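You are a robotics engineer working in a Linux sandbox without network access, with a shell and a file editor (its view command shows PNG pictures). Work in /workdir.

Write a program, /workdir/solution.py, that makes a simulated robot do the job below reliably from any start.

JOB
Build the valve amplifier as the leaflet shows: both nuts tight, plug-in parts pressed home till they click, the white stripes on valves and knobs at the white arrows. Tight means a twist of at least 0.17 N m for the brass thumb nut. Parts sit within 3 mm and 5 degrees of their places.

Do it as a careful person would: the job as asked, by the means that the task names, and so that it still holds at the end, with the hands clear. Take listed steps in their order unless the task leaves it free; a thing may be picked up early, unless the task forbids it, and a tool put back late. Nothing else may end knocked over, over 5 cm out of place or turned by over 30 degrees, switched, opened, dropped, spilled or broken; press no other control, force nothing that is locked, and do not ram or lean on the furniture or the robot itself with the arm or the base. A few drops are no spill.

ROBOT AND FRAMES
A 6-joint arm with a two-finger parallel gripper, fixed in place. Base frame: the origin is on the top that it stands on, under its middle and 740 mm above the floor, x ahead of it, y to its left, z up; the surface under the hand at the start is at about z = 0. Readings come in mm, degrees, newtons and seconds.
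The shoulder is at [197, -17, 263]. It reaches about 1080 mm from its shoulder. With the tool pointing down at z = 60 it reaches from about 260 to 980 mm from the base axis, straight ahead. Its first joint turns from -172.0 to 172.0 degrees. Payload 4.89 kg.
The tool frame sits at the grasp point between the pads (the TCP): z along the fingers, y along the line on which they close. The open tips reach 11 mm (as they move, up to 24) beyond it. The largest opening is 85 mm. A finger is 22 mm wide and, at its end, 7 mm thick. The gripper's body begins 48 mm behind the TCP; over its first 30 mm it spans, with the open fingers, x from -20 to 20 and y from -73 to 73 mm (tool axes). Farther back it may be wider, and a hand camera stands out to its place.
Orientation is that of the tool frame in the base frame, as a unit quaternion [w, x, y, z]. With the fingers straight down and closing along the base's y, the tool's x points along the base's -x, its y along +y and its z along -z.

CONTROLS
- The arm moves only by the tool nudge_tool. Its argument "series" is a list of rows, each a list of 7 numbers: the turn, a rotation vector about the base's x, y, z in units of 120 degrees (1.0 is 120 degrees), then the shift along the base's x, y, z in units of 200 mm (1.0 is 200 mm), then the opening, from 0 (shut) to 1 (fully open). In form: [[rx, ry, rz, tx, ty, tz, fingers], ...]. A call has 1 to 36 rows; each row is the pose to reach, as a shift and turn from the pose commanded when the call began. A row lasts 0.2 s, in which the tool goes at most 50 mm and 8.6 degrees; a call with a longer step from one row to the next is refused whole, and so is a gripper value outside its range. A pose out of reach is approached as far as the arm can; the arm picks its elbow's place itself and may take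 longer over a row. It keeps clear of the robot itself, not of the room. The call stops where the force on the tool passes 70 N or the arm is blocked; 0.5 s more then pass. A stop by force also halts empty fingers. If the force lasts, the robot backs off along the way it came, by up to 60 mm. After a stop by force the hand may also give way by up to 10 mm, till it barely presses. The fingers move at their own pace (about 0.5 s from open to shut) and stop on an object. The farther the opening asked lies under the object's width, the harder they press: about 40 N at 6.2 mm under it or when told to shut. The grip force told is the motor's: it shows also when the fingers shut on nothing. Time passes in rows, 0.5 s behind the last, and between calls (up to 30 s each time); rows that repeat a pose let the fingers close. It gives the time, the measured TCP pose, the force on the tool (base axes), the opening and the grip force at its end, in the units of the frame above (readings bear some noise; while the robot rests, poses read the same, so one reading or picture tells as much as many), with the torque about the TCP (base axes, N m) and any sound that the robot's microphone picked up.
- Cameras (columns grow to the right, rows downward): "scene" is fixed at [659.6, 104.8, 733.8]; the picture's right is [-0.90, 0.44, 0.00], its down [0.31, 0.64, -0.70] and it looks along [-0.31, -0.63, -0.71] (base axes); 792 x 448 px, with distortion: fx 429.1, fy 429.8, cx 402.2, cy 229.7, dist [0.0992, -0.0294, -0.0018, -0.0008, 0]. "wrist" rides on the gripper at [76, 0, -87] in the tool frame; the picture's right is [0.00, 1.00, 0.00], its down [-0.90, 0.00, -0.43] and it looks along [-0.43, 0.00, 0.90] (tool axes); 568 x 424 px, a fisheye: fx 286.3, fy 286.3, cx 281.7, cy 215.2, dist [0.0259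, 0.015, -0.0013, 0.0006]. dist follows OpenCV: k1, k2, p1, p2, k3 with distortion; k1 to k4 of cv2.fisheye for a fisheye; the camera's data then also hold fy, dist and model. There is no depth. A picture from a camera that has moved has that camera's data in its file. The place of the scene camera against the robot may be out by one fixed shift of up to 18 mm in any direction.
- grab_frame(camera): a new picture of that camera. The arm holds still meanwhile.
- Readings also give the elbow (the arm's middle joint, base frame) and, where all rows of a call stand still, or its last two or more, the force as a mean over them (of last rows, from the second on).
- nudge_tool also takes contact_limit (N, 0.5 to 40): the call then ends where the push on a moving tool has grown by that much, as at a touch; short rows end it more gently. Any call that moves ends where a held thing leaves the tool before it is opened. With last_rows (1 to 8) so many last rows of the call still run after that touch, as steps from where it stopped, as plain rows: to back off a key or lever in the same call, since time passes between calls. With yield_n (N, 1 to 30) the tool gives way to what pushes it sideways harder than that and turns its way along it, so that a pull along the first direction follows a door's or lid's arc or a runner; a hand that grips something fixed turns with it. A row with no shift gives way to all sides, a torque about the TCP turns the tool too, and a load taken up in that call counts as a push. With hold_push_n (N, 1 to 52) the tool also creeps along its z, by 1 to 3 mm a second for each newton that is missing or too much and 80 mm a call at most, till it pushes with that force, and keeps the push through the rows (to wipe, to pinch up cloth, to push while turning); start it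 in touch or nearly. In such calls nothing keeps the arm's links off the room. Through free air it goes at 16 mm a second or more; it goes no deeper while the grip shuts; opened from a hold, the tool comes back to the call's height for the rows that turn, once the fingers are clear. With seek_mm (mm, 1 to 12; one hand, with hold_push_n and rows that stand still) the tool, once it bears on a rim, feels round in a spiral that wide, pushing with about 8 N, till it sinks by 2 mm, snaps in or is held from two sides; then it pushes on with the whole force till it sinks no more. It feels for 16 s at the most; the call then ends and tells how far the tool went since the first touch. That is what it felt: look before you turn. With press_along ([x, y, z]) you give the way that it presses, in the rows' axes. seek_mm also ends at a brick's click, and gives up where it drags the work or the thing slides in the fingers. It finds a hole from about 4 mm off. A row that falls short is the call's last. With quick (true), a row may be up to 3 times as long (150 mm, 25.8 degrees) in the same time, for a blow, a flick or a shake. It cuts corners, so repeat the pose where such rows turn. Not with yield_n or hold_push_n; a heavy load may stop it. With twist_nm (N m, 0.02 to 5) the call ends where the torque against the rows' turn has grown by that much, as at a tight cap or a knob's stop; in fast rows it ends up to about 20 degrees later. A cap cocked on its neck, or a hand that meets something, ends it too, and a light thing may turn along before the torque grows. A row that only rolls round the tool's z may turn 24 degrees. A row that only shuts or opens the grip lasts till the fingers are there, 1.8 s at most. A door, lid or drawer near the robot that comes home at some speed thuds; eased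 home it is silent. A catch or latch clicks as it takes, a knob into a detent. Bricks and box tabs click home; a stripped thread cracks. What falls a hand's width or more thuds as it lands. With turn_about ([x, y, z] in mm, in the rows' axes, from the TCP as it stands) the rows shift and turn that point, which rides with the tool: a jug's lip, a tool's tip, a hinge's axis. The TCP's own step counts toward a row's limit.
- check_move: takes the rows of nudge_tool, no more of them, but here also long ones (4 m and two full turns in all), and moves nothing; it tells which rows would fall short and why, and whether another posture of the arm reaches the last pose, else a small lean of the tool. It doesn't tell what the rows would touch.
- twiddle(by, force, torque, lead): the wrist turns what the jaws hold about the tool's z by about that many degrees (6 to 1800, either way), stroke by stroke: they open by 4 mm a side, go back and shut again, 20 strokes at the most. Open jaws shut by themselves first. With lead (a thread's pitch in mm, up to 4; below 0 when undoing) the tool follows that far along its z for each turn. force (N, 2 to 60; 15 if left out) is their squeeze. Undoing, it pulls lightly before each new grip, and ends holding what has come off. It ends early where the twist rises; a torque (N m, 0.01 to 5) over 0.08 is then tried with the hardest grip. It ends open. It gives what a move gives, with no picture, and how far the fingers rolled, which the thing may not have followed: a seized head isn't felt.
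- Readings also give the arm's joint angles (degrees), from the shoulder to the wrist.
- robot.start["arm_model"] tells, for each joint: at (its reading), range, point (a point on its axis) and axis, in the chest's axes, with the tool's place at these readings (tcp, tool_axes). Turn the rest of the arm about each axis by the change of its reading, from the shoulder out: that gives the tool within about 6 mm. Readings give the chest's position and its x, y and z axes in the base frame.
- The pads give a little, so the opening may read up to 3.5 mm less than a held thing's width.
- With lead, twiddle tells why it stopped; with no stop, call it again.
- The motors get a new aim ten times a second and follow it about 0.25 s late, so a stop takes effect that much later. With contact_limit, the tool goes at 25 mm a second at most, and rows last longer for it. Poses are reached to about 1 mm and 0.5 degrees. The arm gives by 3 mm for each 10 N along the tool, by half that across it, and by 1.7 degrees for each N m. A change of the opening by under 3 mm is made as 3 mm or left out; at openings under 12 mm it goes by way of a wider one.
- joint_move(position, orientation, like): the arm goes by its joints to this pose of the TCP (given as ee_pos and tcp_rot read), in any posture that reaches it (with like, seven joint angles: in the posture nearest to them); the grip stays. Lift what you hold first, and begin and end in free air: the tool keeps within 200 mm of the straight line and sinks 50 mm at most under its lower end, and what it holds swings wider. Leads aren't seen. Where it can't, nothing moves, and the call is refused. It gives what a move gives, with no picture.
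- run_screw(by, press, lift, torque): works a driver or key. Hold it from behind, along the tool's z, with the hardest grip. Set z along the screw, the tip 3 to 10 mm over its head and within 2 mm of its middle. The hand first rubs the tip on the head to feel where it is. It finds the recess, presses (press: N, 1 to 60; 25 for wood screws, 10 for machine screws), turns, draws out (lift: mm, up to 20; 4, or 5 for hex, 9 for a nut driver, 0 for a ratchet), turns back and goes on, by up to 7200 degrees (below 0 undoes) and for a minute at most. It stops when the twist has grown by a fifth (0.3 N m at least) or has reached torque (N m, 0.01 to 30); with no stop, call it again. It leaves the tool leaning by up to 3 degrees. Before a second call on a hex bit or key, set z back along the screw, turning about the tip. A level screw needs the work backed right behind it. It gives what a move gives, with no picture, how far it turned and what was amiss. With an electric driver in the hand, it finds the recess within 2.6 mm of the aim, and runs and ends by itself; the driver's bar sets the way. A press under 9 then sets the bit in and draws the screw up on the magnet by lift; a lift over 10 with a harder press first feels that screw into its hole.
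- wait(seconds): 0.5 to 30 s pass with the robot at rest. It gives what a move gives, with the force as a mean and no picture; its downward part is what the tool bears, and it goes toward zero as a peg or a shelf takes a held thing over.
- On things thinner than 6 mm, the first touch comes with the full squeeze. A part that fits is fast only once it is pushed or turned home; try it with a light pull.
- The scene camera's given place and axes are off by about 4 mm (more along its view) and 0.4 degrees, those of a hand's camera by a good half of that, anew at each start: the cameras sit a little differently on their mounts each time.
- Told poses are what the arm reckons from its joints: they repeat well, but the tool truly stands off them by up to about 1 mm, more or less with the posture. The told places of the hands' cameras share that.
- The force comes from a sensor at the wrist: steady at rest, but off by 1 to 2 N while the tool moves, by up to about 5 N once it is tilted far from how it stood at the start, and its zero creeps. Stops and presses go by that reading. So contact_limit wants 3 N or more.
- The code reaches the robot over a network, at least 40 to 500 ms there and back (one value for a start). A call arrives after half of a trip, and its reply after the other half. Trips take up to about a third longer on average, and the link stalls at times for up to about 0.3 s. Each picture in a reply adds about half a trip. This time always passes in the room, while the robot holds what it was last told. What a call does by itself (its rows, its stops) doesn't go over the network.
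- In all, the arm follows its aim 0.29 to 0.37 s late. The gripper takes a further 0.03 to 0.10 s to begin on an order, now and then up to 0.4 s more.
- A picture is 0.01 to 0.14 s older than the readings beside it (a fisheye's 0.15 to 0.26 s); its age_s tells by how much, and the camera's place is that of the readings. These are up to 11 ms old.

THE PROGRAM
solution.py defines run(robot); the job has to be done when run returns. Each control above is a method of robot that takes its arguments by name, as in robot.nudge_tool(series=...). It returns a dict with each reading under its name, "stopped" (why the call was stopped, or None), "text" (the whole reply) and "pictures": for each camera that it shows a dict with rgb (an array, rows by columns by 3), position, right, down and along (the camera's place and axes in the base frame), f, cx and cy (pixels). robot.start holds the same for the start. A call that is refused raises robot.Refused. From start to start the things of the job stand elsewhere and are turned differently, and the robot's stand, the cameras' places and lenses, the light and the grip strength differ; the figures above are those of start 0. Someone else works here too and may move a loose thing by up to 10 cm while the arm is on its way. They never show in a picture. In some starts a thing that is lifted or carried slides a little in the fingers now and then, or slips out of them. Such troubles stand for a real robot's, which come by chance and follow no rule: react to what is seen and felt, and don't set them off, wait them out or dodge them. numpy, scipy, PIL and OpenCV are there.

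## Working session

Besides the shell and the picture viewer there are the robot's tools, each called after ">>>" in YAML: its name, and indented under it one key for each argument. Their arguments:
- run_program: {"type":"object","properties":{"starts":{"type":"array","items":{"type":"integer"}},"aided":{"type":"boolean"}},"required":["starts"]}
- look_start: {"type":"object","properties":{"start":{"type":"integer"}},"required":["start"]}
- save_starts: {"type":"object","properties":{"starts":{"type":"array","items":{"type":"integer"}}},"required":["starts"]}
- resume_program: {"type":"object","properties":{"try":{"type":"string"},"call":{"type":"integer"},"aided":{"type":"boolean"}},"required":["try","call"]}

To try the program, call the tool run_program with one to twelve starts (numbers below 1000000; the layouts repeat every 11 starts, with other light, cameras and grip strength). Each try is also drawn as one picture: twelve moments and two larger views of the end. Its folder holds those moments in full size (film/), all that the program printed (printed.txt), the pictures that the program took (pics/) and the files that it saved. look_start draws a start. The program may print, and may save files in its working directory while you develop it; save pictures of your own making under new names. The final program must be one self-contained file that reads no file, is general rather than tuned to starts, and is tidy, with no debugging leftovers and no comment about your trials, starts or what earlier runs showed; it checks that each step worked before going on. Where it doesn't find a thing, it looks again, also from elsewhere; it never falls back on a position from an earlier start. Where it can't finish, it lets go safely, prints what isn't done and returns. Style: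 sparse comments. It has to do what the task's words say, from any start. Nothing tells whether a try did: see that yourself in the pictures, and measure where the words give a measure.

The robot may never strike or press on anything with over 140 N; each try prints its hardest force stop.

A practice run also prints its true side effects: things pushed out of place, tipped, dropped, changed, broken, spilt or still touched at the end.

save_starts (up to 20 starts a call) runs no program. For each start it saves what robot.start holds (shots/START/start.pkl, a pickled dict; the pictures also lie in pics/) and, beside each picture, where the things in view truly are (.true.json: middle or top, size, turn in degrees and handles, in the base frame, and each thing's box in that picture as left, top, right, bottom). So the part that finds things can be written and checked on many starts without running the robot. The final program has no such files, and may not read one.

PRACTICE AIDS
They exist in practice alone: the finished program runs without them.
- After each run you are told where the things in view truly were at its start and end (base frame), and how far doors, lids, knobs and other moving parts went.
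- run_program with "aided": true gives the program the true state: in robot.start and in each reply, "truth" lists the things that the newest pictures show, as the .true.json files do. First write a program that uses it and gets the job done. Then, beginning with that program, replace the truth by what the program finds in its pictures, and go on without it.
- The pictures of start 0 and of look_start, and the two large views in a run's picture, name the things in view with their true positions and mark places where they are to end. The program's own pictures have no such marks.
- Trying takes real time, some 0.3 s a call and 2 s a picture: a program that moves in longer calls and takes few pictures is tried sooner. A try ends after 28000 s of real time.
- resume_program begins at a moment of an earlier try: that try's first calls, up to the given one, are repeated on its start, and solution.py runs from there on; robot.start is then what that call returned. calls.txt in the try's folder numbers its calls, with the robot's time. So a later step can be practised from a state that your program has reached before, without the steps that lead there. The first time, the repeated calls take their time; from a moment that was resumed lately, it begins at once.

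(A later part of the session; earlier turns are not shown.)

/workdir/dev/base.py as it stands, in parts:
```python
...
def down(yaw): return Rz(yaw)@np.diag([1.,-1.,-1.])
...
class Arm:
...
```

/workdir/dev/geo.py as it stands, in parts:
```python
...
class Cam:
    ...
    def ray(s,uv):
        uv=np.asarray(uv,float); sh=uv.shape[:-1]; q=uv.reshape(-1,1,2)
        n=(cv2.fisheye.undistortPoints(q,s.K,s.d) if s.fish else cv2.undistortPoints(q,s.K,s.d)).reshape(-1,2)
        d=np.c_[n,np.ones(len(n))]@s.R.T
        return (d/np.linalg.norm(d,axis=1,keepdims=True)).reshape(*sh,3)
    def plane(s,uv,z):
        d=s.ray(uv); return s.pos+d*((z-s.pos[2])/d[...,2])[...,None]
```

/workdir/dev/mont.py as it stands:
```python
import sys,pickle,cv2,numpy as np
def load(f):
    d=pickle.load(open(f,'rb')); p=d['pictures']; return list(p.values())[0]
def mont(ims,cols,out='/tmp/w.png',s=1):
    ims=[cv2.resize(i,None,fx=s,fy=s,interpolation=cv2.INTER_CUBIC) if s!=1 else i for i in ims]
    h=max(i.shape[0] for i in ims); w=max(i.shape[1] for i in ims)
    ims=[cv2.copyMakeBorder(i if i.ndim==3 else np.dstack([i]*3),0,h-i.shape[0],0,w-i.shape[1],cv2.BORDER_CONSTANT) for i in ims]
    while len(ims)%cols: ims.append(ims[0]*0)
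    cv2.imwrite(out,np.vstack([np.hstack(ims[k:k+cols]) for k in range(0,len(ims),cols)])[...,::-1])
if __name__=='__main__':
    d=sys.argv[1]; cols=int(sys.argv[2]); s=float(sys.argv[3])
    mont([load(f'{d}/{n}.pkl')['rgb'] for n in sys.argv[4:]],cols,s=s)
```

View /tmp/w.png

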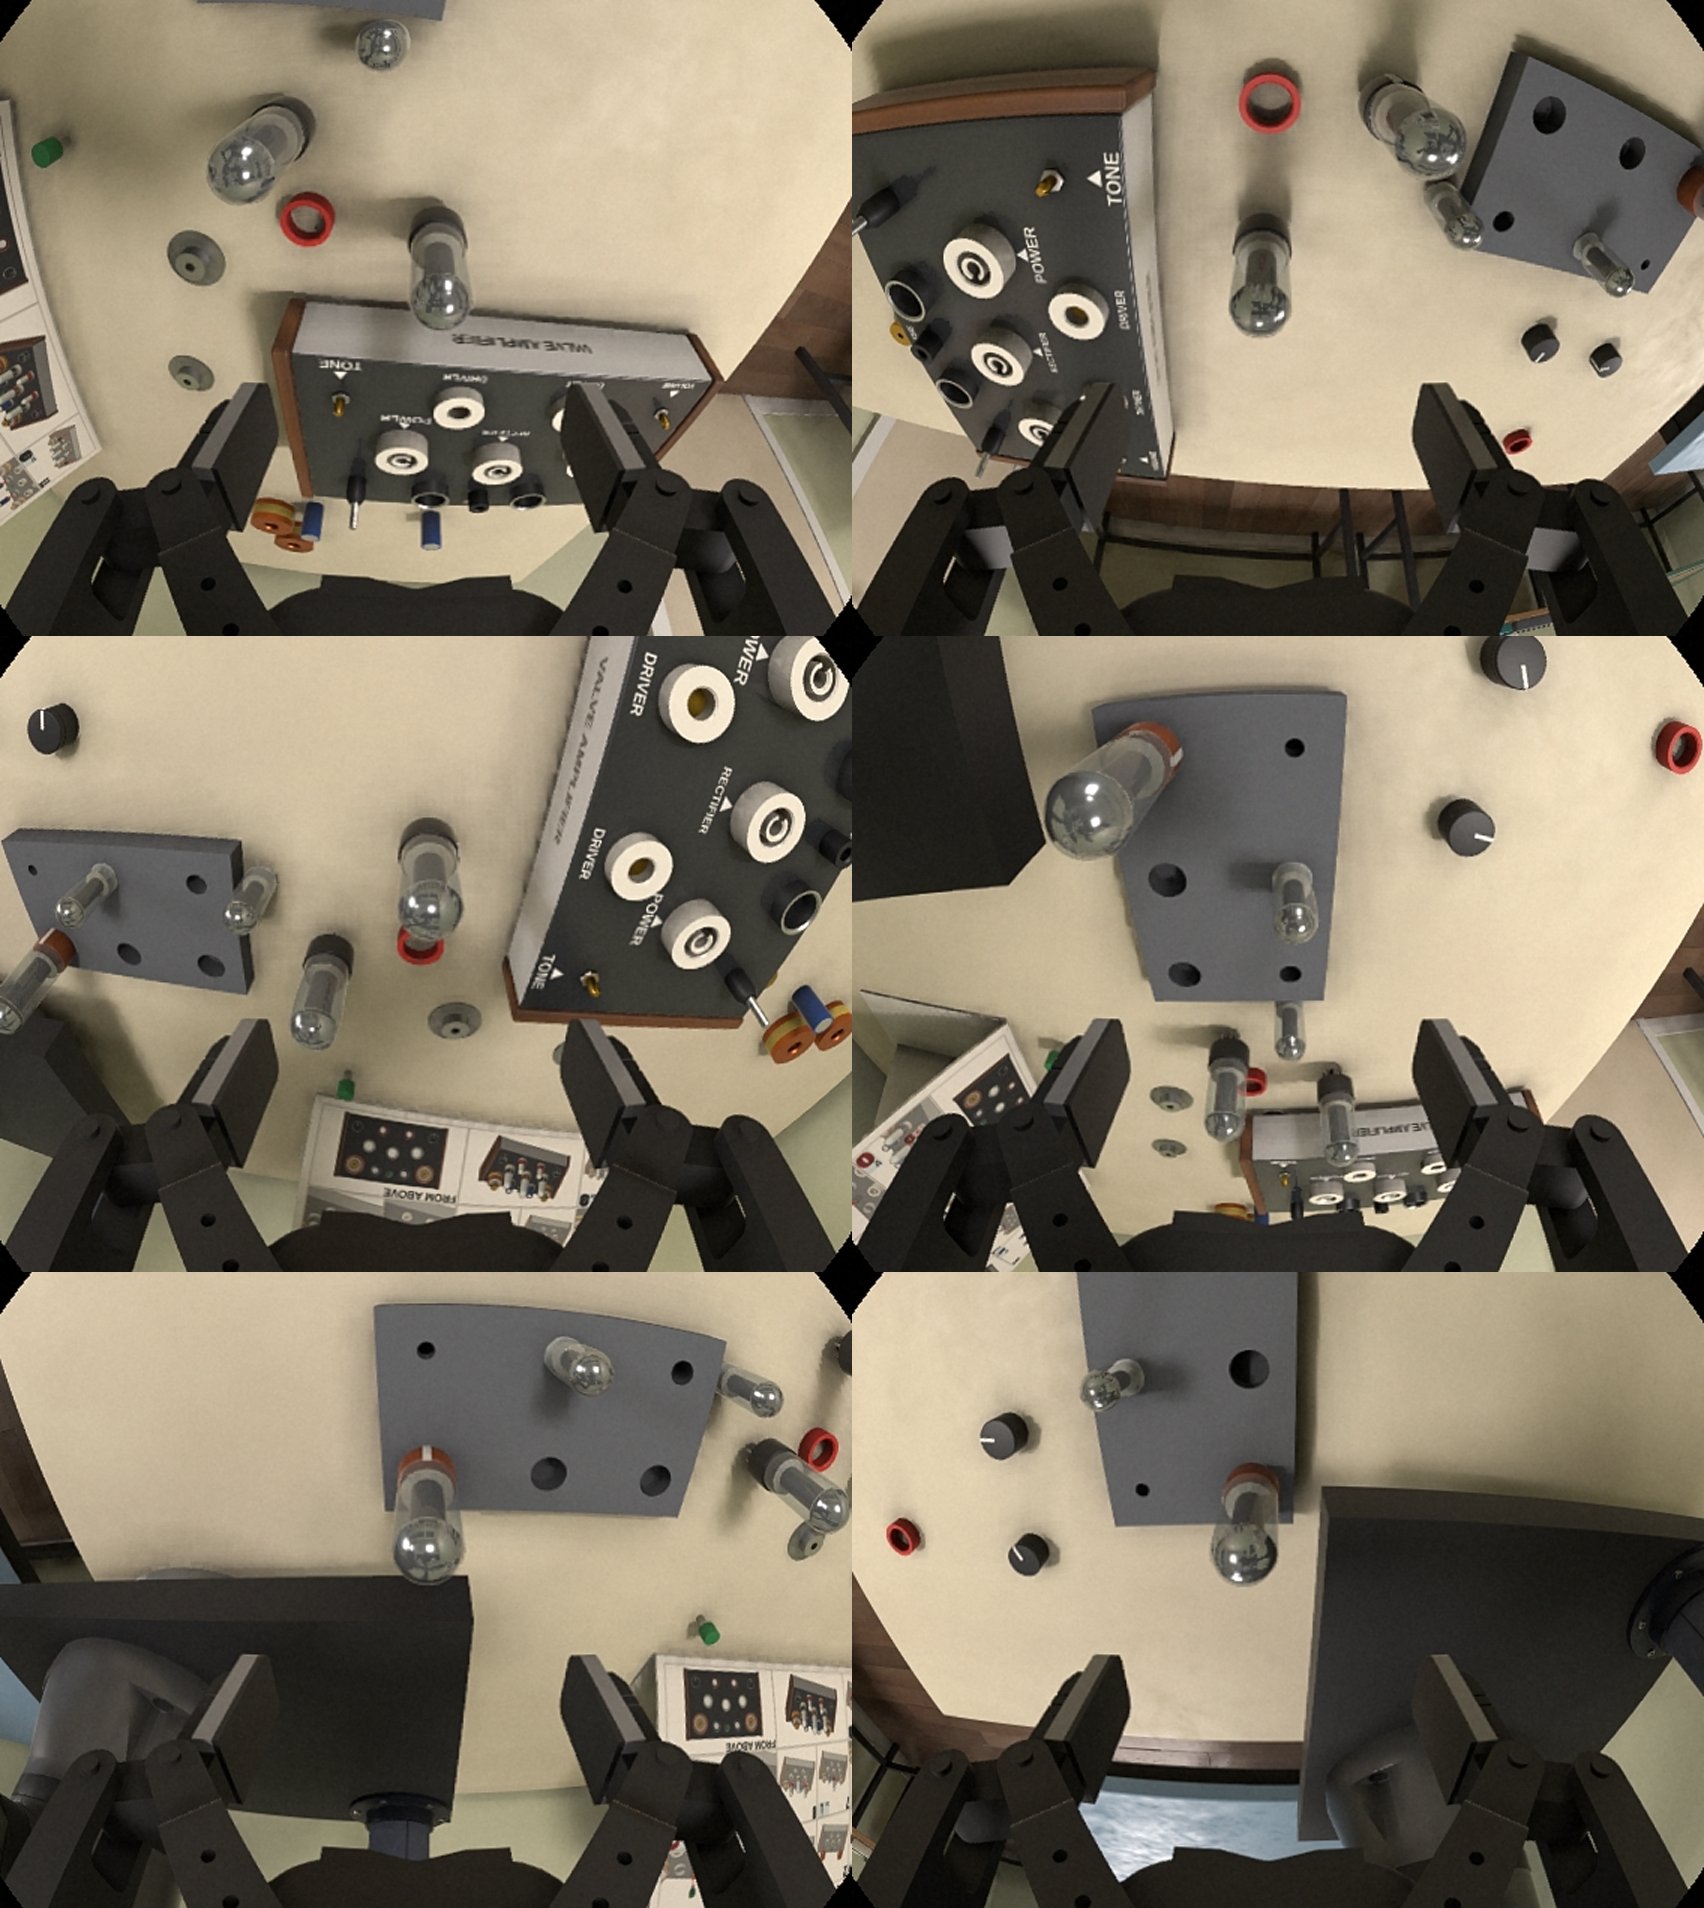

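View /workdir/runs/004_start0/film.png

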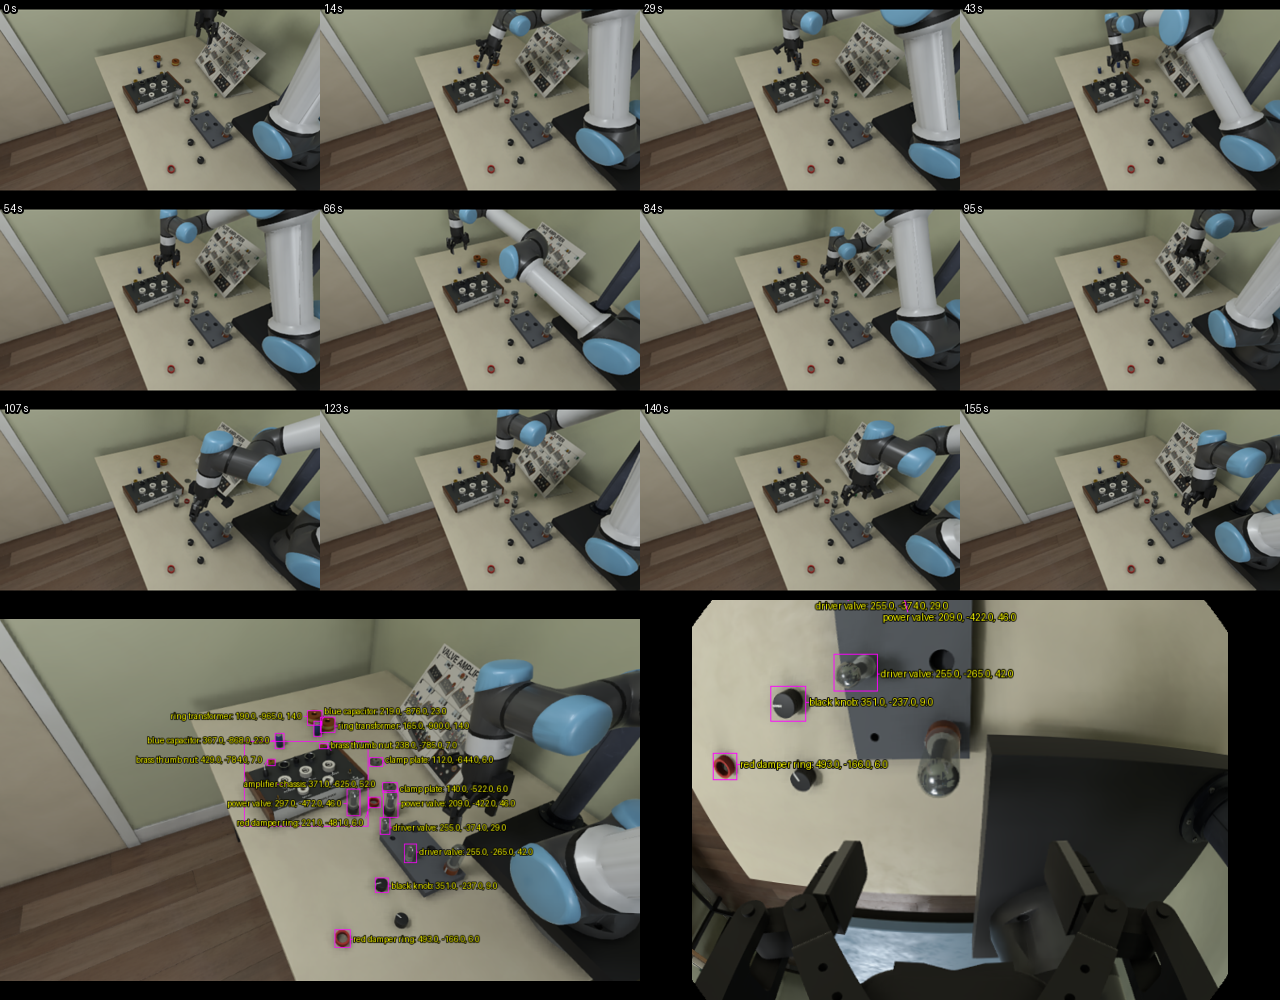

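>>> save_starts:
  starts: [11,12,13,14,15,16,17,18,19,20,21,22,33,1000,500001]

```text
shots/11: start.pkl, pics/000_scene.true.json, pics/000_wrist.true.json
shots/12: start.pkl, pics/000_scene.true.json, pics/000_wrist.true.json
shots/13: start.pkl, pics/000_scene.true.json, pics/000_wrist.true.json
shots/14: start.pkl, pics/000_scene.true.json, pics/000_wrist.true.json
shots/15: start.pkl, pics/000_scene.true.json, pics/000_wrist.true.json
shots/16: start.pkl, pics/000_scene.true.json, pics/000_wrist.true.json
shots/17: start.pkl, pics/000_scene.true.json, pics/000_wrist.true.json
shots/18: start.pkl, pics/000_scene.true.json, pics/000_wrist.true.json
shots/19: start.pkl, pics/000_scene.true.json, pics/000_wrist.true.json
shots/20: start.pkl, pics/000_scene.true.json, pics/000_wrist.true.json
shots/21: start.pkl, pics/000_scene.true.json, pics/000_wrist.true.json
shots/22: start.pkl, pics/000_scene.true.json, pics/000_wrist.true.json
shots/33: start.pkl, pics/000_scene.true.json, pics/000_wrist.true.json
shots/1000: start.pkl, pics/000_scene.true.json, pics/000_wrist.true.json
shots/500001: start.pkl, pics/000_scene.true.json, pics/000_wrist.true.json
```

```bash
cd /workdir; python3 - <<'E'
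import sys; sys.path.insert(0,'/workdir/dev')
from geo import *
import pickle,json,os
np.set_printoptions(suppress=True,linewidth=200)
def quatR(q): return Rot.from_quat([q[1],q[2],q[3],q[0]]).as_matrix()
for i in sorted([int(x) for x in os.listdir('shots')],key=lambda i:(i%11,i)):
    d=pickle.load(open(f'shots/{i}/start.pkl','rb'))
    p=d['pictures']['wrist']; c=Cam(p); R=quatR(d['tcp_rot'])
    t=json.load(open(f'shots/{i}/pics/000_scene.true.json'))['things']
    print(i,i%11,((c.pos-d['ee_pos'])@R).round(1),(R.T@c.R)[:,2].round(3),p['f'],p['cx'],p['cy'],p['dist'],p['rgb'].shape,d['ee_pos'],t[0]['centre'],t[1]['centre'],d['pictures']['scene']['position'],d['pictures']['scene']['f'],d['arm_model']['point'][0])
E
```

```text
0 0 [ 75.8   0.2 -88.4] [-0.431  0.     0.902] 286.3 281.7 215.2 [ 0.0259  0.015  -0.0013  0.0006] (424, 568, 3) [128.9, -546.2, 334.4] [371.0, -625.0, 52.0] [190.0, -965.0, 14.0] [659.6 104.8 733.8] 429.1 [60.0, 0.0, 0.0]
11 0 [ 75.9   0.1 -88.5] [-0.43  -0.001  0.903] 286.3 281.7 215.2 [ 0.0259  0.015  -0.0013  0.0006] (424, 568, 3) [268.7, -422.2, 305.1] [371.0, -625.0, 52.0] [190.0, -965.0, 14.0] [  660.1 -1082.9   877. ] 542.6 [60.0, 0.0, 0.0]
22 0 [ 76.    0.3 -88.3] [-0.431  0.001  0.903] 286.3 281.7 215.2 [ 0.0259  0.015  -0.0013  0.0006] (424, 568, 3) [565.3, -298.9, 300.1] [370.0, -625.0, 52.0] [189.0, -964.0, 14.0] [633.8 150.5 690.6] 456.7 [60.0, 0.0, 0.0]
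33 0 [ 75.4  -0.2 -88.5] [-0.43  -0.003  0.903] 286.3 281.7 215.2 [ 0.0259  0.015  -0.0013  0.0006] (424, 568, 3) [493.6, -378.4, 282.5] [370.0, -625.0, 52.0] [189.0, -964.0, 14.0] [  599.1 -1050.4   929.1] 522.4 [60.0, 0.0, 0.0]
1 1 [ 75.6   0.  -87.9] [-0.429  0.002  0.903] 286.3 281.7 215.2 [ 0.0259  0.015  -0.0013  0.0006] (424, 568, 3) [97.5, -505.5, 263.5] [285.0, -550.0, 52.0] [562.0, -703.0, 14.0] [ 826.6 -975.6  872.8] 548.0 [60.0, 0.0, 0.0]
12 1 [ 75.9  -0.  -88.1] [-0.43   0.002  0.903] 286.3 281.7 215.2 [ 0.0259  0.015  -0.0013  0.0006] (424, 568, 3) [139.6, -502.7, 331.1] [285.0, -550.0, 52.0] [562.0, -703.0, 14.0] [  785.5 -1074.6   820.5] 551.4 [60.0, 0.0, 0.0]
2 2 [ 75.9   0.4 -88.4] [-0.429 -0.002  0.903] 286.3 281.7 215.2 [ 0.0259  0.015  -0.0013  0.0006] (424, 568, 3) [209.0, 479.2, 322.1] [548.0, 317.0, 52.0] [938.0, 165.0, 14.0] [1191.6  872.4  728. ] 546.3 [60.0, 0.0, 0.0]
13 2 [ 75.6   0.4 -88.4] [-0.431  0.002  0.902] 286.3 281.7 215.2 [ 0.0259  0.015  -0.0013  0.0006] (424, 568, 3) [499.2, 81.4, 361.3] [548.0, 317.0, 52.0] [938.0, 165.0, 14.0] [-173.3  674.6  778.4] 442.1 [60.0, 0.0, 0.0]
3 3 [ 75.4   0.2 -88.5] [-0.43   0.001  0.903] 286.3 281.7 215.2 [ 0.0259  0.015  -0.0013  0.0006] (424, 568, 3) [91.0, -488.2, 373.1] [302.0, -440.0, 52.0] [286.0, -991.0, 14.0] [1181.3  141.7  925.5] 597.4 [60.0, 0.0, 0.0]
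14 3 [ 75.5   0.1 -88. ] [-0.43   0.002  0.903] 286.3 281.7 215.2 [ 0.0259  0.015  -0.0013  0.0006] (424, 568, 3) [274.9, -551.8, 288.7] [302.0, -440.0, 52.0] [286.0, -991.0, 14.0] [854.6 104.8 691. ] 554.7 [60.0, 0.0, 0.0]
4 4 [ 75.7  -0.2 -88.4] [-0.43   0.002  0.903] 286.3 281.7 215.2 [ 0.0259  0.015  -0.0013  0.0006] (424, 568, 3) [30.7, -480.8, 316.7] [349.0, -532.0, 52.0] [199.0, -735.0, 14.0] [836.6 -40.5 799.3] 522.4 [60.0, 0.0, 0.0]
15 4 [ 75.8  -0.  -88.3] [-0.432  0.002  0.902] 286.3 281.7 215.2 [ 0.0259  0.015  -0.0013  0.0006] (424, 568, 3) [262.5, -413.1, 356.1] [349.0, -532.0, 52.0] [199.0, -735.0, 14.0] [ 897.3 -102.2  784.7] 550.3 [60.0, 0.0, 0.0]
5 5 [ 75.6  -0.5 -87.9] [-0.431 -0.     0.903] 286.3 281.7 215.2 [ 0.0259  0.015  -0.0013  0.0006] (424, 568, 3) [400.3, -333.4, 313.2] [300.0, -553.0, 52.0] [117.0, -908.0, 14.0] [  830.4 -1167.2   799.3] 597.4 [60.0, 0.0, 0.0]
16 5 [ 75.9   0.2 -88.3] [-0.429  0.     0.904] 286.3 281.7 215.2 [ 0.0259  0.015  -0.0013  0.0006] (424, 568, 3) [69.1, -613.8, 289.5] [300.0, -553.0, 52.0] [117.0, -908.0, 14.0] [898.8 162.7 681.2] 526.0 [60.0, 0.0, 0.0]
6 6 [ 75.6  -0.6 -88.7] [-0.431 -0.     0.902] 286.3 281.7 215.2 [ 0.0259  0.015  -0.0013  0.0006] (424, 568, 3) [306.6, -470.2, 326.1] [244.0, -558.0, 52.0] [219.0, -786.0, 14.0] [ 1123.3 -1168.5  1062. ] 597.4 [60.0, 0.0, 0.0]
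17 6 [ 75.5   0.  -88.3] [-0.43   0.001  0.903] 286.3 281.7 215.2 [ 0.0259  0.015  -0.0013  0.0006] (424, 568, 3) [305.2, -395.6, 372.3] [244.0, -558.0, 52.0] [219.0, -786.0, 14.0] [  588.5 -1237.6   830.1] 498.5 [60.0, 0.0, 0.0]
7 7 [ 75.4   0.1 -88.4] [-0.428 -0.     0.904] 286.3 281.7 215.2 [ 0.0259  0.015  -0.0013  0.0006] (424, 568, 3) [510.3, 223.2, 301.9] [627.0, 142.0, 52.0] [331.0, 151.0, 14.0] [1225.5  505.7  783.5] 445.1 [60.0, 0.0, 0.0]
18 7 [ 75.5   0.6 -88.2] [-0.432  0.     0.902] 286.3 281.7 215.2 [ 0.0259  0.015  -0.0013  0.0006] (424, 568, 3) [594.3, -14.1, 314.7] [627.0, 142.0, 52.0] [331.0, 151.0, 14.0] [1111.6  716.2  730. ] 422.5 [60.0, 0.0, 0.0]
500001 7 [ 75.5   0.1 -88.8] [-0.429  0.001  0.903] 286.3 281.7 215.2 [ 0.0259  0.015  -0.0013  0.0006] (424, 568, 3) [557.4, 144.2, 370.4] [627.0, 142.0, 52.0] [331.0, 151.0, 14.0] [1381.1  475.9 1154.9] 594.5 [60.0, 0.0, 0.0]
8 8 [ 75.6   0.1 -88.3] [-0.43  -0.001  0.903] 286.3 281.7 215.2 [ 0.0259  0.015  -0.0013  0.0006] (424, 568, 3) [522.7, -58.3, 296.3] [411.0, -522.0, 52.0] [174.0, -725.0, 14.0] [  903.6 -1083.5  1243.1] 597.4 [60.0, 0.0, 0.0]
19 8 [ 75.8   0.2 -88.5] [-0.432  0.001  0.902] 286.3 281.7 215.2 [ 0.0259  0.015  -0.0013  0.0006] (424, 568, 3) [33.5, -559.2, 328.1] [412.0, -522.0, 52.0] [175.0, -726.0, 14.0] [ 920.4  174.9 1190.1] 577.6 [60.0, 0.0, 0.0]
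9 9 [ 75.6  -0.4 -88.3] [-0.431  0.     0.902] 286.3 281.7 215.2 [ 0.0259  0.015  -0.0013  0.0006] (424, 568, 3) [465.8, -165.9, 297.2] [425.0, -501.0, 52.0] [295.0, -905.0, 14.0] [ 840.4 -935.7  876.6] 481.7 [60.0, 0.0, 0.0]
20 9 [ 75.7  -0.5 -88.7] [-0.43   0.     0.903] 286.3 281.7 215.2 [ 0.0259  0.015  -0.0013  0.0006] (424, 568, 3) [469.9, -326.9, 369.3] [424.0, -500.0, 52.0] [295.0, -905.0, 14.0] [  565.9 -1213.7   747. ] 497.4 [60.0, 0.0, 0.0]
10 10 [ 75.7  -0.1 -88.3] [-0.431  0.001  0.902] 286.3 281.7 215.2 [ 0.0259  0.015  -0.0013  0.0006] (424, 568, 3) [58.9, -578.8, 319.6] [285.0, -520.0, 52.0] [394.0, -700.0, 14.0] [  821.2 -1192.8   699.9] 542.6 [60.0, 0.0, 0.0]
21 10 [ 75.7   0.3 -88.4] [-0.43  -0.001  0.903] 286.3 281.7 215.2 [ 0.0259  0.015  -0.0013  0.0006] (424, 568, 3) [337.6, -412.7, 319.1] [285.0, -520.0, 52.0] [394.0, -700.0, 14.0] [  838.6 -1126.   1247. ] 597.4 [60.0, 0.0, 0.0]
1000 10 [ 75.2  -0.1 -88.5] [-0.428  0.001  0.904] 286.3 281.7 215.2 [ 0.0259  0.015  -0.0013  0.0006] (424, 568, 3) [530.5, -273.3, 328.5] [284.0, -520.0, 52.0] [393.0, -699.0, 14.0] [  734.7 -1016.6   920.1] 472.1 [60.0, 0.0, 0.0]
```

```bash
cd /workdir/dev; cat > t3.py <<'E'
def chk(a,poses):
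    rows=[[float(x) for x in (*(Rot.from_matrix(R@a.R.T).as_rotvec(degrees=True)/120),*((np.array(q)-a.p)/200),g)] for q,R,g in poses]
    t=time.time()
    d=a.r.check_move(series=rows)
    return d
def run(robot):
    a=Arm(robot)
    print([m for m in dir(robot) if not m.startswith('_')])
    for t,yaw in [((40,-439),20),((50,-442),20),((50,-442),90),((50,-442),180),((1,-274),180),((1,-274),90),((1,-274),0),((60,-293),180),((71,-258),180),((71,-258),90),((132,-257),180),((126,-266),90),((205,-215),180),((286,-991),100),((250,-100),180),((300,0),180),((260,-100),180)]:
        d=chk(a,[([*t,200],down(180),1),([*t,200],down((yaw+180)/2),1),([*t,200],down(yaw),1),([*t,100],down(yaw),1),([*t,60],down(yaw),1),([*t,15],down(yaw),1)])
        print(t,yaw,d['text'])
    print(d)
E
cat geo.py base.py t3.py > ../solution.py
```

```text
(no output)
```

>>> run_program:
  starts: [0]

```text
start 0: the program ran to its end; ended at 4 s after 17 calls; force stops 0; side effects: none; picture: runs/006_start0/film.png
truly, at the start (base frame, mm): amplifier chassis middle [371.0, -625.0, 52.0], turned -177.0 degrees; ring transformer middle [190.0, -965.0, 14.0], turned -25.0 degrees; clamp plate middle [140.0, -522.0, 6.0], turned -172.0 degrees; ring transformer middle [89.0, -858.0, 14.0], turned -10.0 degrees; clamp plate middle [112.0, -644.0, 6.0], turned -136.0 degrees; red damper ring middle [493.0, -166.0, 6.0], turned -84.0 degrees; red damper ring middle [221.0, -481.0, 6.0], turned 99.0 degrees; brass thumb nut middle [429.0, -784.0, 7.0], turned -50.0 degrees; brass thumb nut middle [238.0, -785.0, 7.0], turned -158.0 degrees; power valve middle [297.0, -472.0, 46.0], turned 20.0 degrees; driver valve middle [255.0, -374.0, 29.0], turned 103.0 degrees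; blue capacitor middle [367.0, -868.0, 23.0], turned -78.0 degrees; black knob middle [351.0, -237.0, 9.0], turned 80.0 degrees; power valve middle [209.0, -422.0, 46.0], turned -73.0 degrees; driver valve middle [255.0, -265.0, 42.0], turned 90.0 degrees; blue capacitor middle [219.0, -876.0, 23.0], turned -107.0 degrees
truly, at the end (base frame, mm): amplifier chassis middle [371.0, -625.0, 52.0], turned -177.0 degrees; ring transformer middle [190.0, -965.0, 14.0], turned -25.0 degrees; clamp plate middle [140.0, -522.0, 6.0], turned -172.0 degrees; ring transformer middle [89.0, -858.0, 14.0], turned -10.0 degrees; clamp plate middle [112.0, -644.0, 6.0], turned -136.0 degrees; red damper ring middle [493.0, -166.0, 6.0], turned -84.0 degrees; red damper ring middle [221.0, -481.0, 6.0], turned 99.0 degrees; brass thumb nut middle [429.0, -784.0, 7.0], turned -50.0 degrees; brass thumb nut middle [238.0, -785.0, 7.0], turned -158.0 degrees; power valve middle [297.0, -472.0, 46.0], turned 20.0 degrees; driver valve middle [255.0, -374.0, 29.0], turned 103.0 degrees; blue capacitor middle [367.0, -868.0, 23.0], turned -78.0 degrees; black knob middle [351.0, -237.0, 9.0], turned 80.0 degrees; power valve middle [209.0, -422.0, 46.0], turned -73.0 degrees; driver valve middle [255.0, -265.0, 42.0], turned 90.0 degrees; blue capacitor middle [219.0, -876.0, 23.0], turned -107.0 degrees
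 reaches the last pose from here)
(60, -293) 180 would fall short: row 1, 2, 3, 4, 5, 6 (row 1: the arm would meet the robot's body; short by 115.0 mm and 0.0 degrees; no clear posture reaches the last pose from here; it does with the tool turned by [0.0, 15.0, 0.0] degrees about the base axes)
(71, -258) 180 would fall short: row 1, 2, 3, 4, 5, 6 (row 1: the arm would meet the robot's body; short by 108.0 mm and 0.0 degrees; no clear posture reaches the last pose from here)
(71, -258) 90 would fall short: row 1, 2, 3, 4, 5, 6 (row 1: the arm would meet the robot's body; short by 108.0 mm and 0.0 degrees; no clear posture reaches the last pose from here; it does with the tool turned by [11.0, 11.0, 0.0] degrees about the base axes)
(132, -257) 180 would fall short: row 4, 5, 6 (row 4: the arm would meet the robot's body; short by 16.0 mm and 0.0 degrees; no clear posture reaches the last pose from here)
(126, -266) 90 would fall short: row 5, 6 (row 5: the arm would meet the robot's body; short by 8.0 mm and 0.0 degrees; no clear posture reaches the last pose from here; it does with the tool turned by [11.0, 11.0, 0.0] degrees about the base axes)
(205, -215) 180 would fall short: row 4, 5, 6 (row 4: the arm would meet the robot's body; short by 12.0 mm and 0.0 degrees; no clear posture reaches the last pose from here; it does with the tool turned by [0.0, 15.0, 0.0] degrees about the base axes)
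(286, -991) 100 would fall short: row 1, 2, 3, 4, 5, 6 (row 1: joint 3 at its end (1 is at the shoulder); short by 122.0 mm and 0.0 degrees; no clear posture reaches the last pose from here)
(250, -100) 180 would fall short: row 4, 5, 6 (row 4: the arm would meet the robot's body; short by 61.0 mm and 0.0 degrees; another posture of the arm reaches the last pose)
(300, 0) 180 would fall short: row 4, 5, 6 (row 4: the arm would meet the robot's body; short by 37.0 mm and 0.0 degrees; another posture of the arm reaches the last pose)
(260, -100) 180 would fall short: row 4, 5, 6 (row 4: the arm would meet the robot's body; short by 55.0 mm and 0.0 degrees; another posture of the arm reaches the last pose)
{'stopped': None, 'text': "would fall short: row 4, 5, 6 (row 4: the arm would meet the robot's body; short by 55.0 mm and 0.0 degrees; another posture of the arm reaches the last pose)", 'would fall short': "row 4, 5, 6 (row 4: the arm would meet the robot's body; short by 55.0 mm and 0.0 degrees; another posture of the arm reaches the last pose)", 'pictures': {}}
```

```bash
cd /workdir; cat runs/006_start0/printed.txt | head -9; python3 - <<'E'
import cv2,numpy as np
ims=[cv2.imread(f'/workdir/shots/{i}/pics/000_scene.png') for i in [3,14,13,19,16,18]]
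cv2.imwrite('/tmp/w.png',np.vstack([np.hstack(ims[k:k+2]) for k in (0,2,4)]))
E
```

```text
['Refused', 'start']
(40, -439) 20 would fall short: row 5, 6 (row 5: the arm would meet the robot's body; short by 10.0 mm and 0.0 degrees; no clear posture reaches the last pose from here; it does with the tool turned by [14.0, 5.0, 0.0] degrees about the base axes)
(50, -442) 20 would fall short: row 6 (row 6: the arm would meet the robot's body; short by 41.0 mm and 0.0 degrees; another posture of the arm reaches the last pose)
(50, -442) 90 would fall short: row 6 (row 6: the arm would meet the robot's body; short by 41.0 mm and 0.0 degrees; another posture of the arm reaches the last pose)
(50, -442) 180 would fall short: row 6 (row 6: the arm would meet the robot's body; short by 41.0 mm and 0.0 degrees; another posture of the arm reaches the last pose)
(1, -274) 180 would fall short: row 1, 2, 3, 4, 5, 6 (row 1: the arm would meet the robot's body; short by 174.0 mm and 0.0 degrees; no clear posture reaches the last pose from here)
(1, -274) 90 would fall short: row 1, 2, 3, 4, 5, 6 (row 1: the arm would meet the robot's body; short by 174.0 mm and 0.0 degrees; no clear posture reaches the last pose from here)
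(1, -274) 0 would fall short: row 1, 2, 3, 4, 5, 6 (row 1: the arm would meet the robot's body; short by 174.0 mm and 0.0 degrees; no clear posture reaches the last pose from here)
(60, -293) 180 would fall short: row 1, 2, 3, 4, 5, 6 (row 1: the arm would meet the robot's body; short by 115.0 mm and 0.0 degrees; no clear posture reaches the last pose from here; it does with the tool turned by [0.0, 15.0, 0.0] degrees about the base axes)
```

View /tmp/w.png

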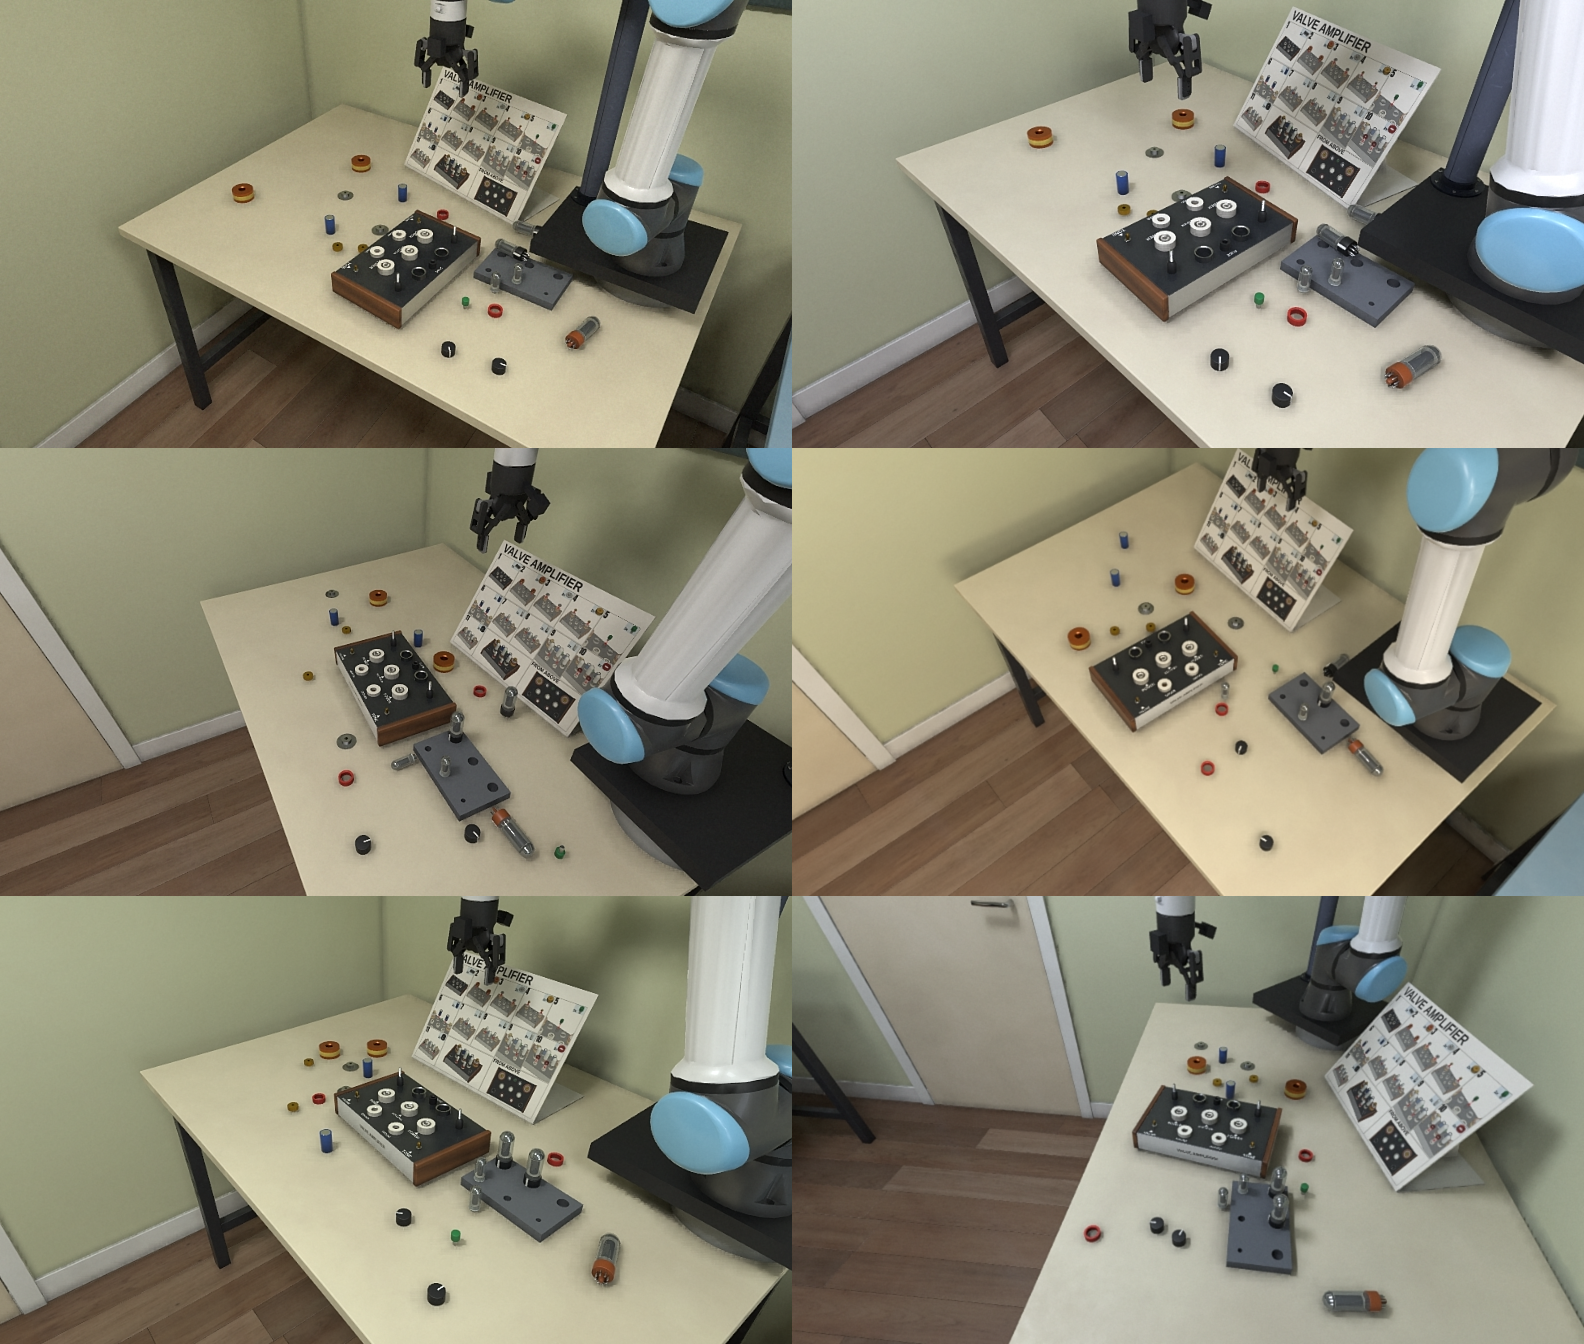

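```bash
cd /workdir; python3 - <<'E'
import sys; sys.path.insert(0,'/workdir/dev')
from geo import *
import pickle
np.set_printoptions(suppress=True,linewidth=200,precision=1)
C={i:Cam(pickle.load(open(f'shots/{i}/start.pkl','rb'))['pictures']['scene']) for i in (3,14,13,19,16,18,8,9,4,5,10,1)}
for z in (90,100,110):
    print(z)
    print(' 3',[C[3].plane(p,z) for p in [(531,235),(697,298),(729,232),(592,196)]])
    print(' 19',[C[19].plane(p,z) for p in [(1336-792,668-448),(1463-792,772-448),(1541-792,703-448),(1410-792,614-448)]])
    print(' 8',[C[8].plane(p,z) for p in [(358,58),(428,103),(522,27),(378,55)]])
    print(' 10',[C[10].plane(p,z) for p in [(353,538-448),(428,568-448),(509,516-448),(372,532-448)]])
E
python3 - <<'E'
import cv2,numpy as np
a=cv2.imread('/workdir/shots/10/pics/000_scene.png')[0:200,330:560]
b=cv2.imread('/workdir/shots/4/pics/000_scene.png')[0:400,540:792]
cv2.imwrite('/tmp/w.png',np.hstack([cv2.resize(a,None,fx=4,fy=4),cv2.resize(b,None,fx=2,fy=2)]))
E
```

```text
90
 3 [array([ 114.2, -218.7,   90. ]), array([123.2, 135.5,  90. ]), array([-140.6,  142.8,   90. ]), array([-116. , -159.8,   90. ])]
 19 [array([ 127.1, -236.8,   90. ]), array([134.8, 110.8,  90. ]), array([-138.7,  119.4,   90. ]), array([-141.3, -230.8,   90. ])]
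 8 [array([-151.9, -201.1,   90. ]), array([ 112.7, -189.3,   90. ]), array([ 95.9, 232.2,  90. ]), array([-120.8, -151.8,   90. ])]
 10 [array([-125.9, -192.5,   90. ]), array([ 131.1, -207.6,   90. ]), array([128.3, 189.9,  90. ]), array([-111.2, -131.9,   90. ])]
100
 3 [array([ 126.9, -214.4,  100. ]), array([135.9, 135.6, 100. ]), array([-124.8,  142.8,  100. ]), array([-100.5, -156.2,  100. ])]
 19 [array([ 134.3, -233.1,  100. ]), array([142. , 111.3, 100. ]), array([-129.1,  119.9,  100. ]), array([-131.7, -227.1,  100. ])]
 8 [array([-142.8, -208.7,  100. ]), array([ 119.5, -197. ,  100. ]), array([102.9, 220.8, 100. ]), array([-111.9, -159.9,  100. ])]
 10 [array([-110.4, -208.9,  100. ]), array([ 142.5, -223.8,  100. ]), array([139.6, 167.3, 100. ]), array([ -96. , -149.3,  100. ])]
110
 3 [array([ 139.7, -210. ,  110. ]), array([148.6, 135.7, 110. ]), array([-109. ,  142.7,  110. ]), array([ -85. , -152.6,  110. ])]
 19 [array([ 141.5, -229.4,  110. ]), array([149.1, 111.9, 110. ]), array([-119.5,  120.4,  110. ]), array([-122. , -223.4,  110. ])]
 8 [array([-133.6, -216.4,  110. ]), array([ 126.4, -204.8,  110. ]), array([109.9, 209.4, 110. ]), array([-103., -168.,  110.])]
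 10 [array([ -94.9, -225.3,  110. ]), array([ 153.8, -239.9,  110. ]), array([151. , 144.6, 110. ]), array([ -80.7, -166.7,  110. ])]
```

View /tmp/w.png

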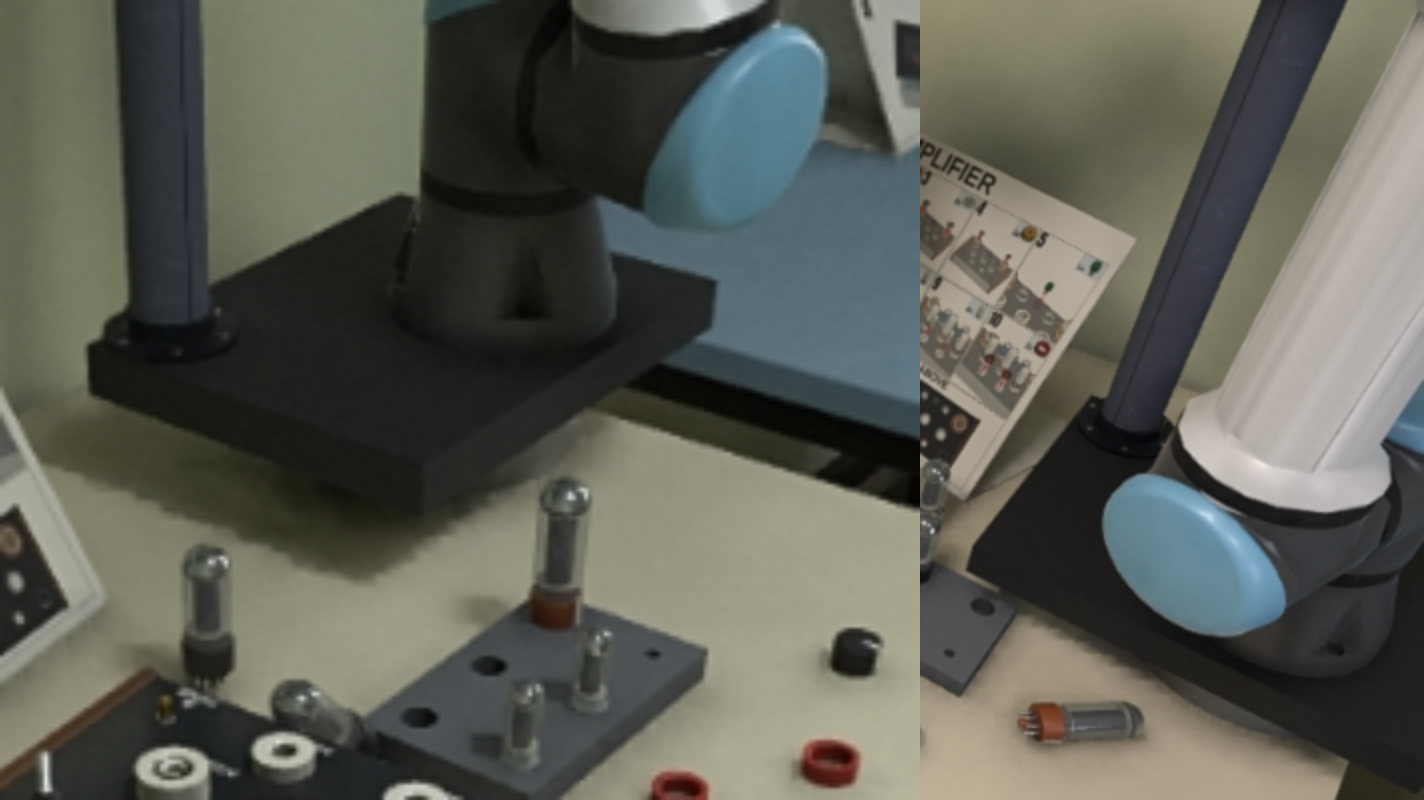

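```bash
cd /workdir; cat > dev/ba0.py <<'E'
import sys; sys.path.insert(0,'/workdir/dev')
from geo import *
from mont import *
from scipy.optimize import least_squares
from scipy.ndimage import map_coordinates
np.set_printoptions(suppress=True,linewidth=200,precision=2)
def Rz(a): return Rot.from_euler('z',a,degrees=True).as_matrix()
N='c0 c1 c2 c3 c4 c5 c6 d0 d1 d2 d3 d4 d5'.split()
C={n:Cam(load(f'/workdir/runs/004_start0/{n}.pkl')) for n in N}
o=np.array([371,-625,0.]); R=Rz(-177)
def tri(obs):
    A=np.zeros((3,3)); b=np.zeros(3)
    for n,uv in obs:
        d=C[n].ray(np.array(uv,float)); M=np.eye(3)-np.outer(d,d); A+=M; b+=M@C[n].pos
    return (np.linalg.solve(A,b)-o)@R
def f(k,x,y):
    n='c3 d0 d1 d2 d3 d4'.split()[k]; return n,((x-852*(k%2))/1.5-0.17,(y-636*(k//2))/1.5-0.17)
if __name__=='__main__':
  for name,obs in dict(rect=[(0,420,261),(1,1518,184),(2,426,795),(3,1038,799),(5,1264,1693)],
    pwR=[(0,293,246),(1,1331,144),(2,231,778),(3,908,799)],pwL=[(0,549,245),(1,1648,183),(2,622,776),(3,1226,756),(4,360,1650)],
    drR=[(0,345,148),(1,1407,32),(2,322,657),(3,983,680),(5,1152,1514)],drL=[(0,495,148),(1,1575,64),(4,274,1502),(5,1377,1513)],
    capR=[(0,350,350),(1,1412,342),(2,303,965),(3,953,953)],capL=[(0,490,350),(1,1600,338),(2,548,965),(3,1144,952),(4,297,1809)],
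    fuse=[(0,421,360),(1,1520,355),(2,426,983),(3,1035,968)],boltR=[(0,238,363),(1,1226,326),(2,97,950)],boltL=[(0,603,363),(2,755,950),(3,1333,931),(4,458,1847)],
    knL=[(0,627,161),(4,488,1503),(5,1565,1527),(2,701,682)],corner=[(0,650,109),(4,556,1421),(5,1595,1455)]).items():
    print(name,tri([f(*k) for k in obs]))
E
python3 dev/ba0.py
```

```text
rect [ 0.96  1.07 72.09]
pwR [72.56 -8.81 71.81]
pwL [-71.03  -9.35  73.17]
drR [ 41.07 -61.32  66.12]
drL [-38.93 -61.39  67.11]
capR [43.94 59.32 70.68]
capL [-42.29  58.88  71.04]
fuse [ 0.47 64.63 73.75]
boltR [105.18  50.61 103.82]
boltL [-103.76   50.35  103.55]
knL [-114.42  -59.73   72.48]
corner [-138.45  -92.7    62.11]
```

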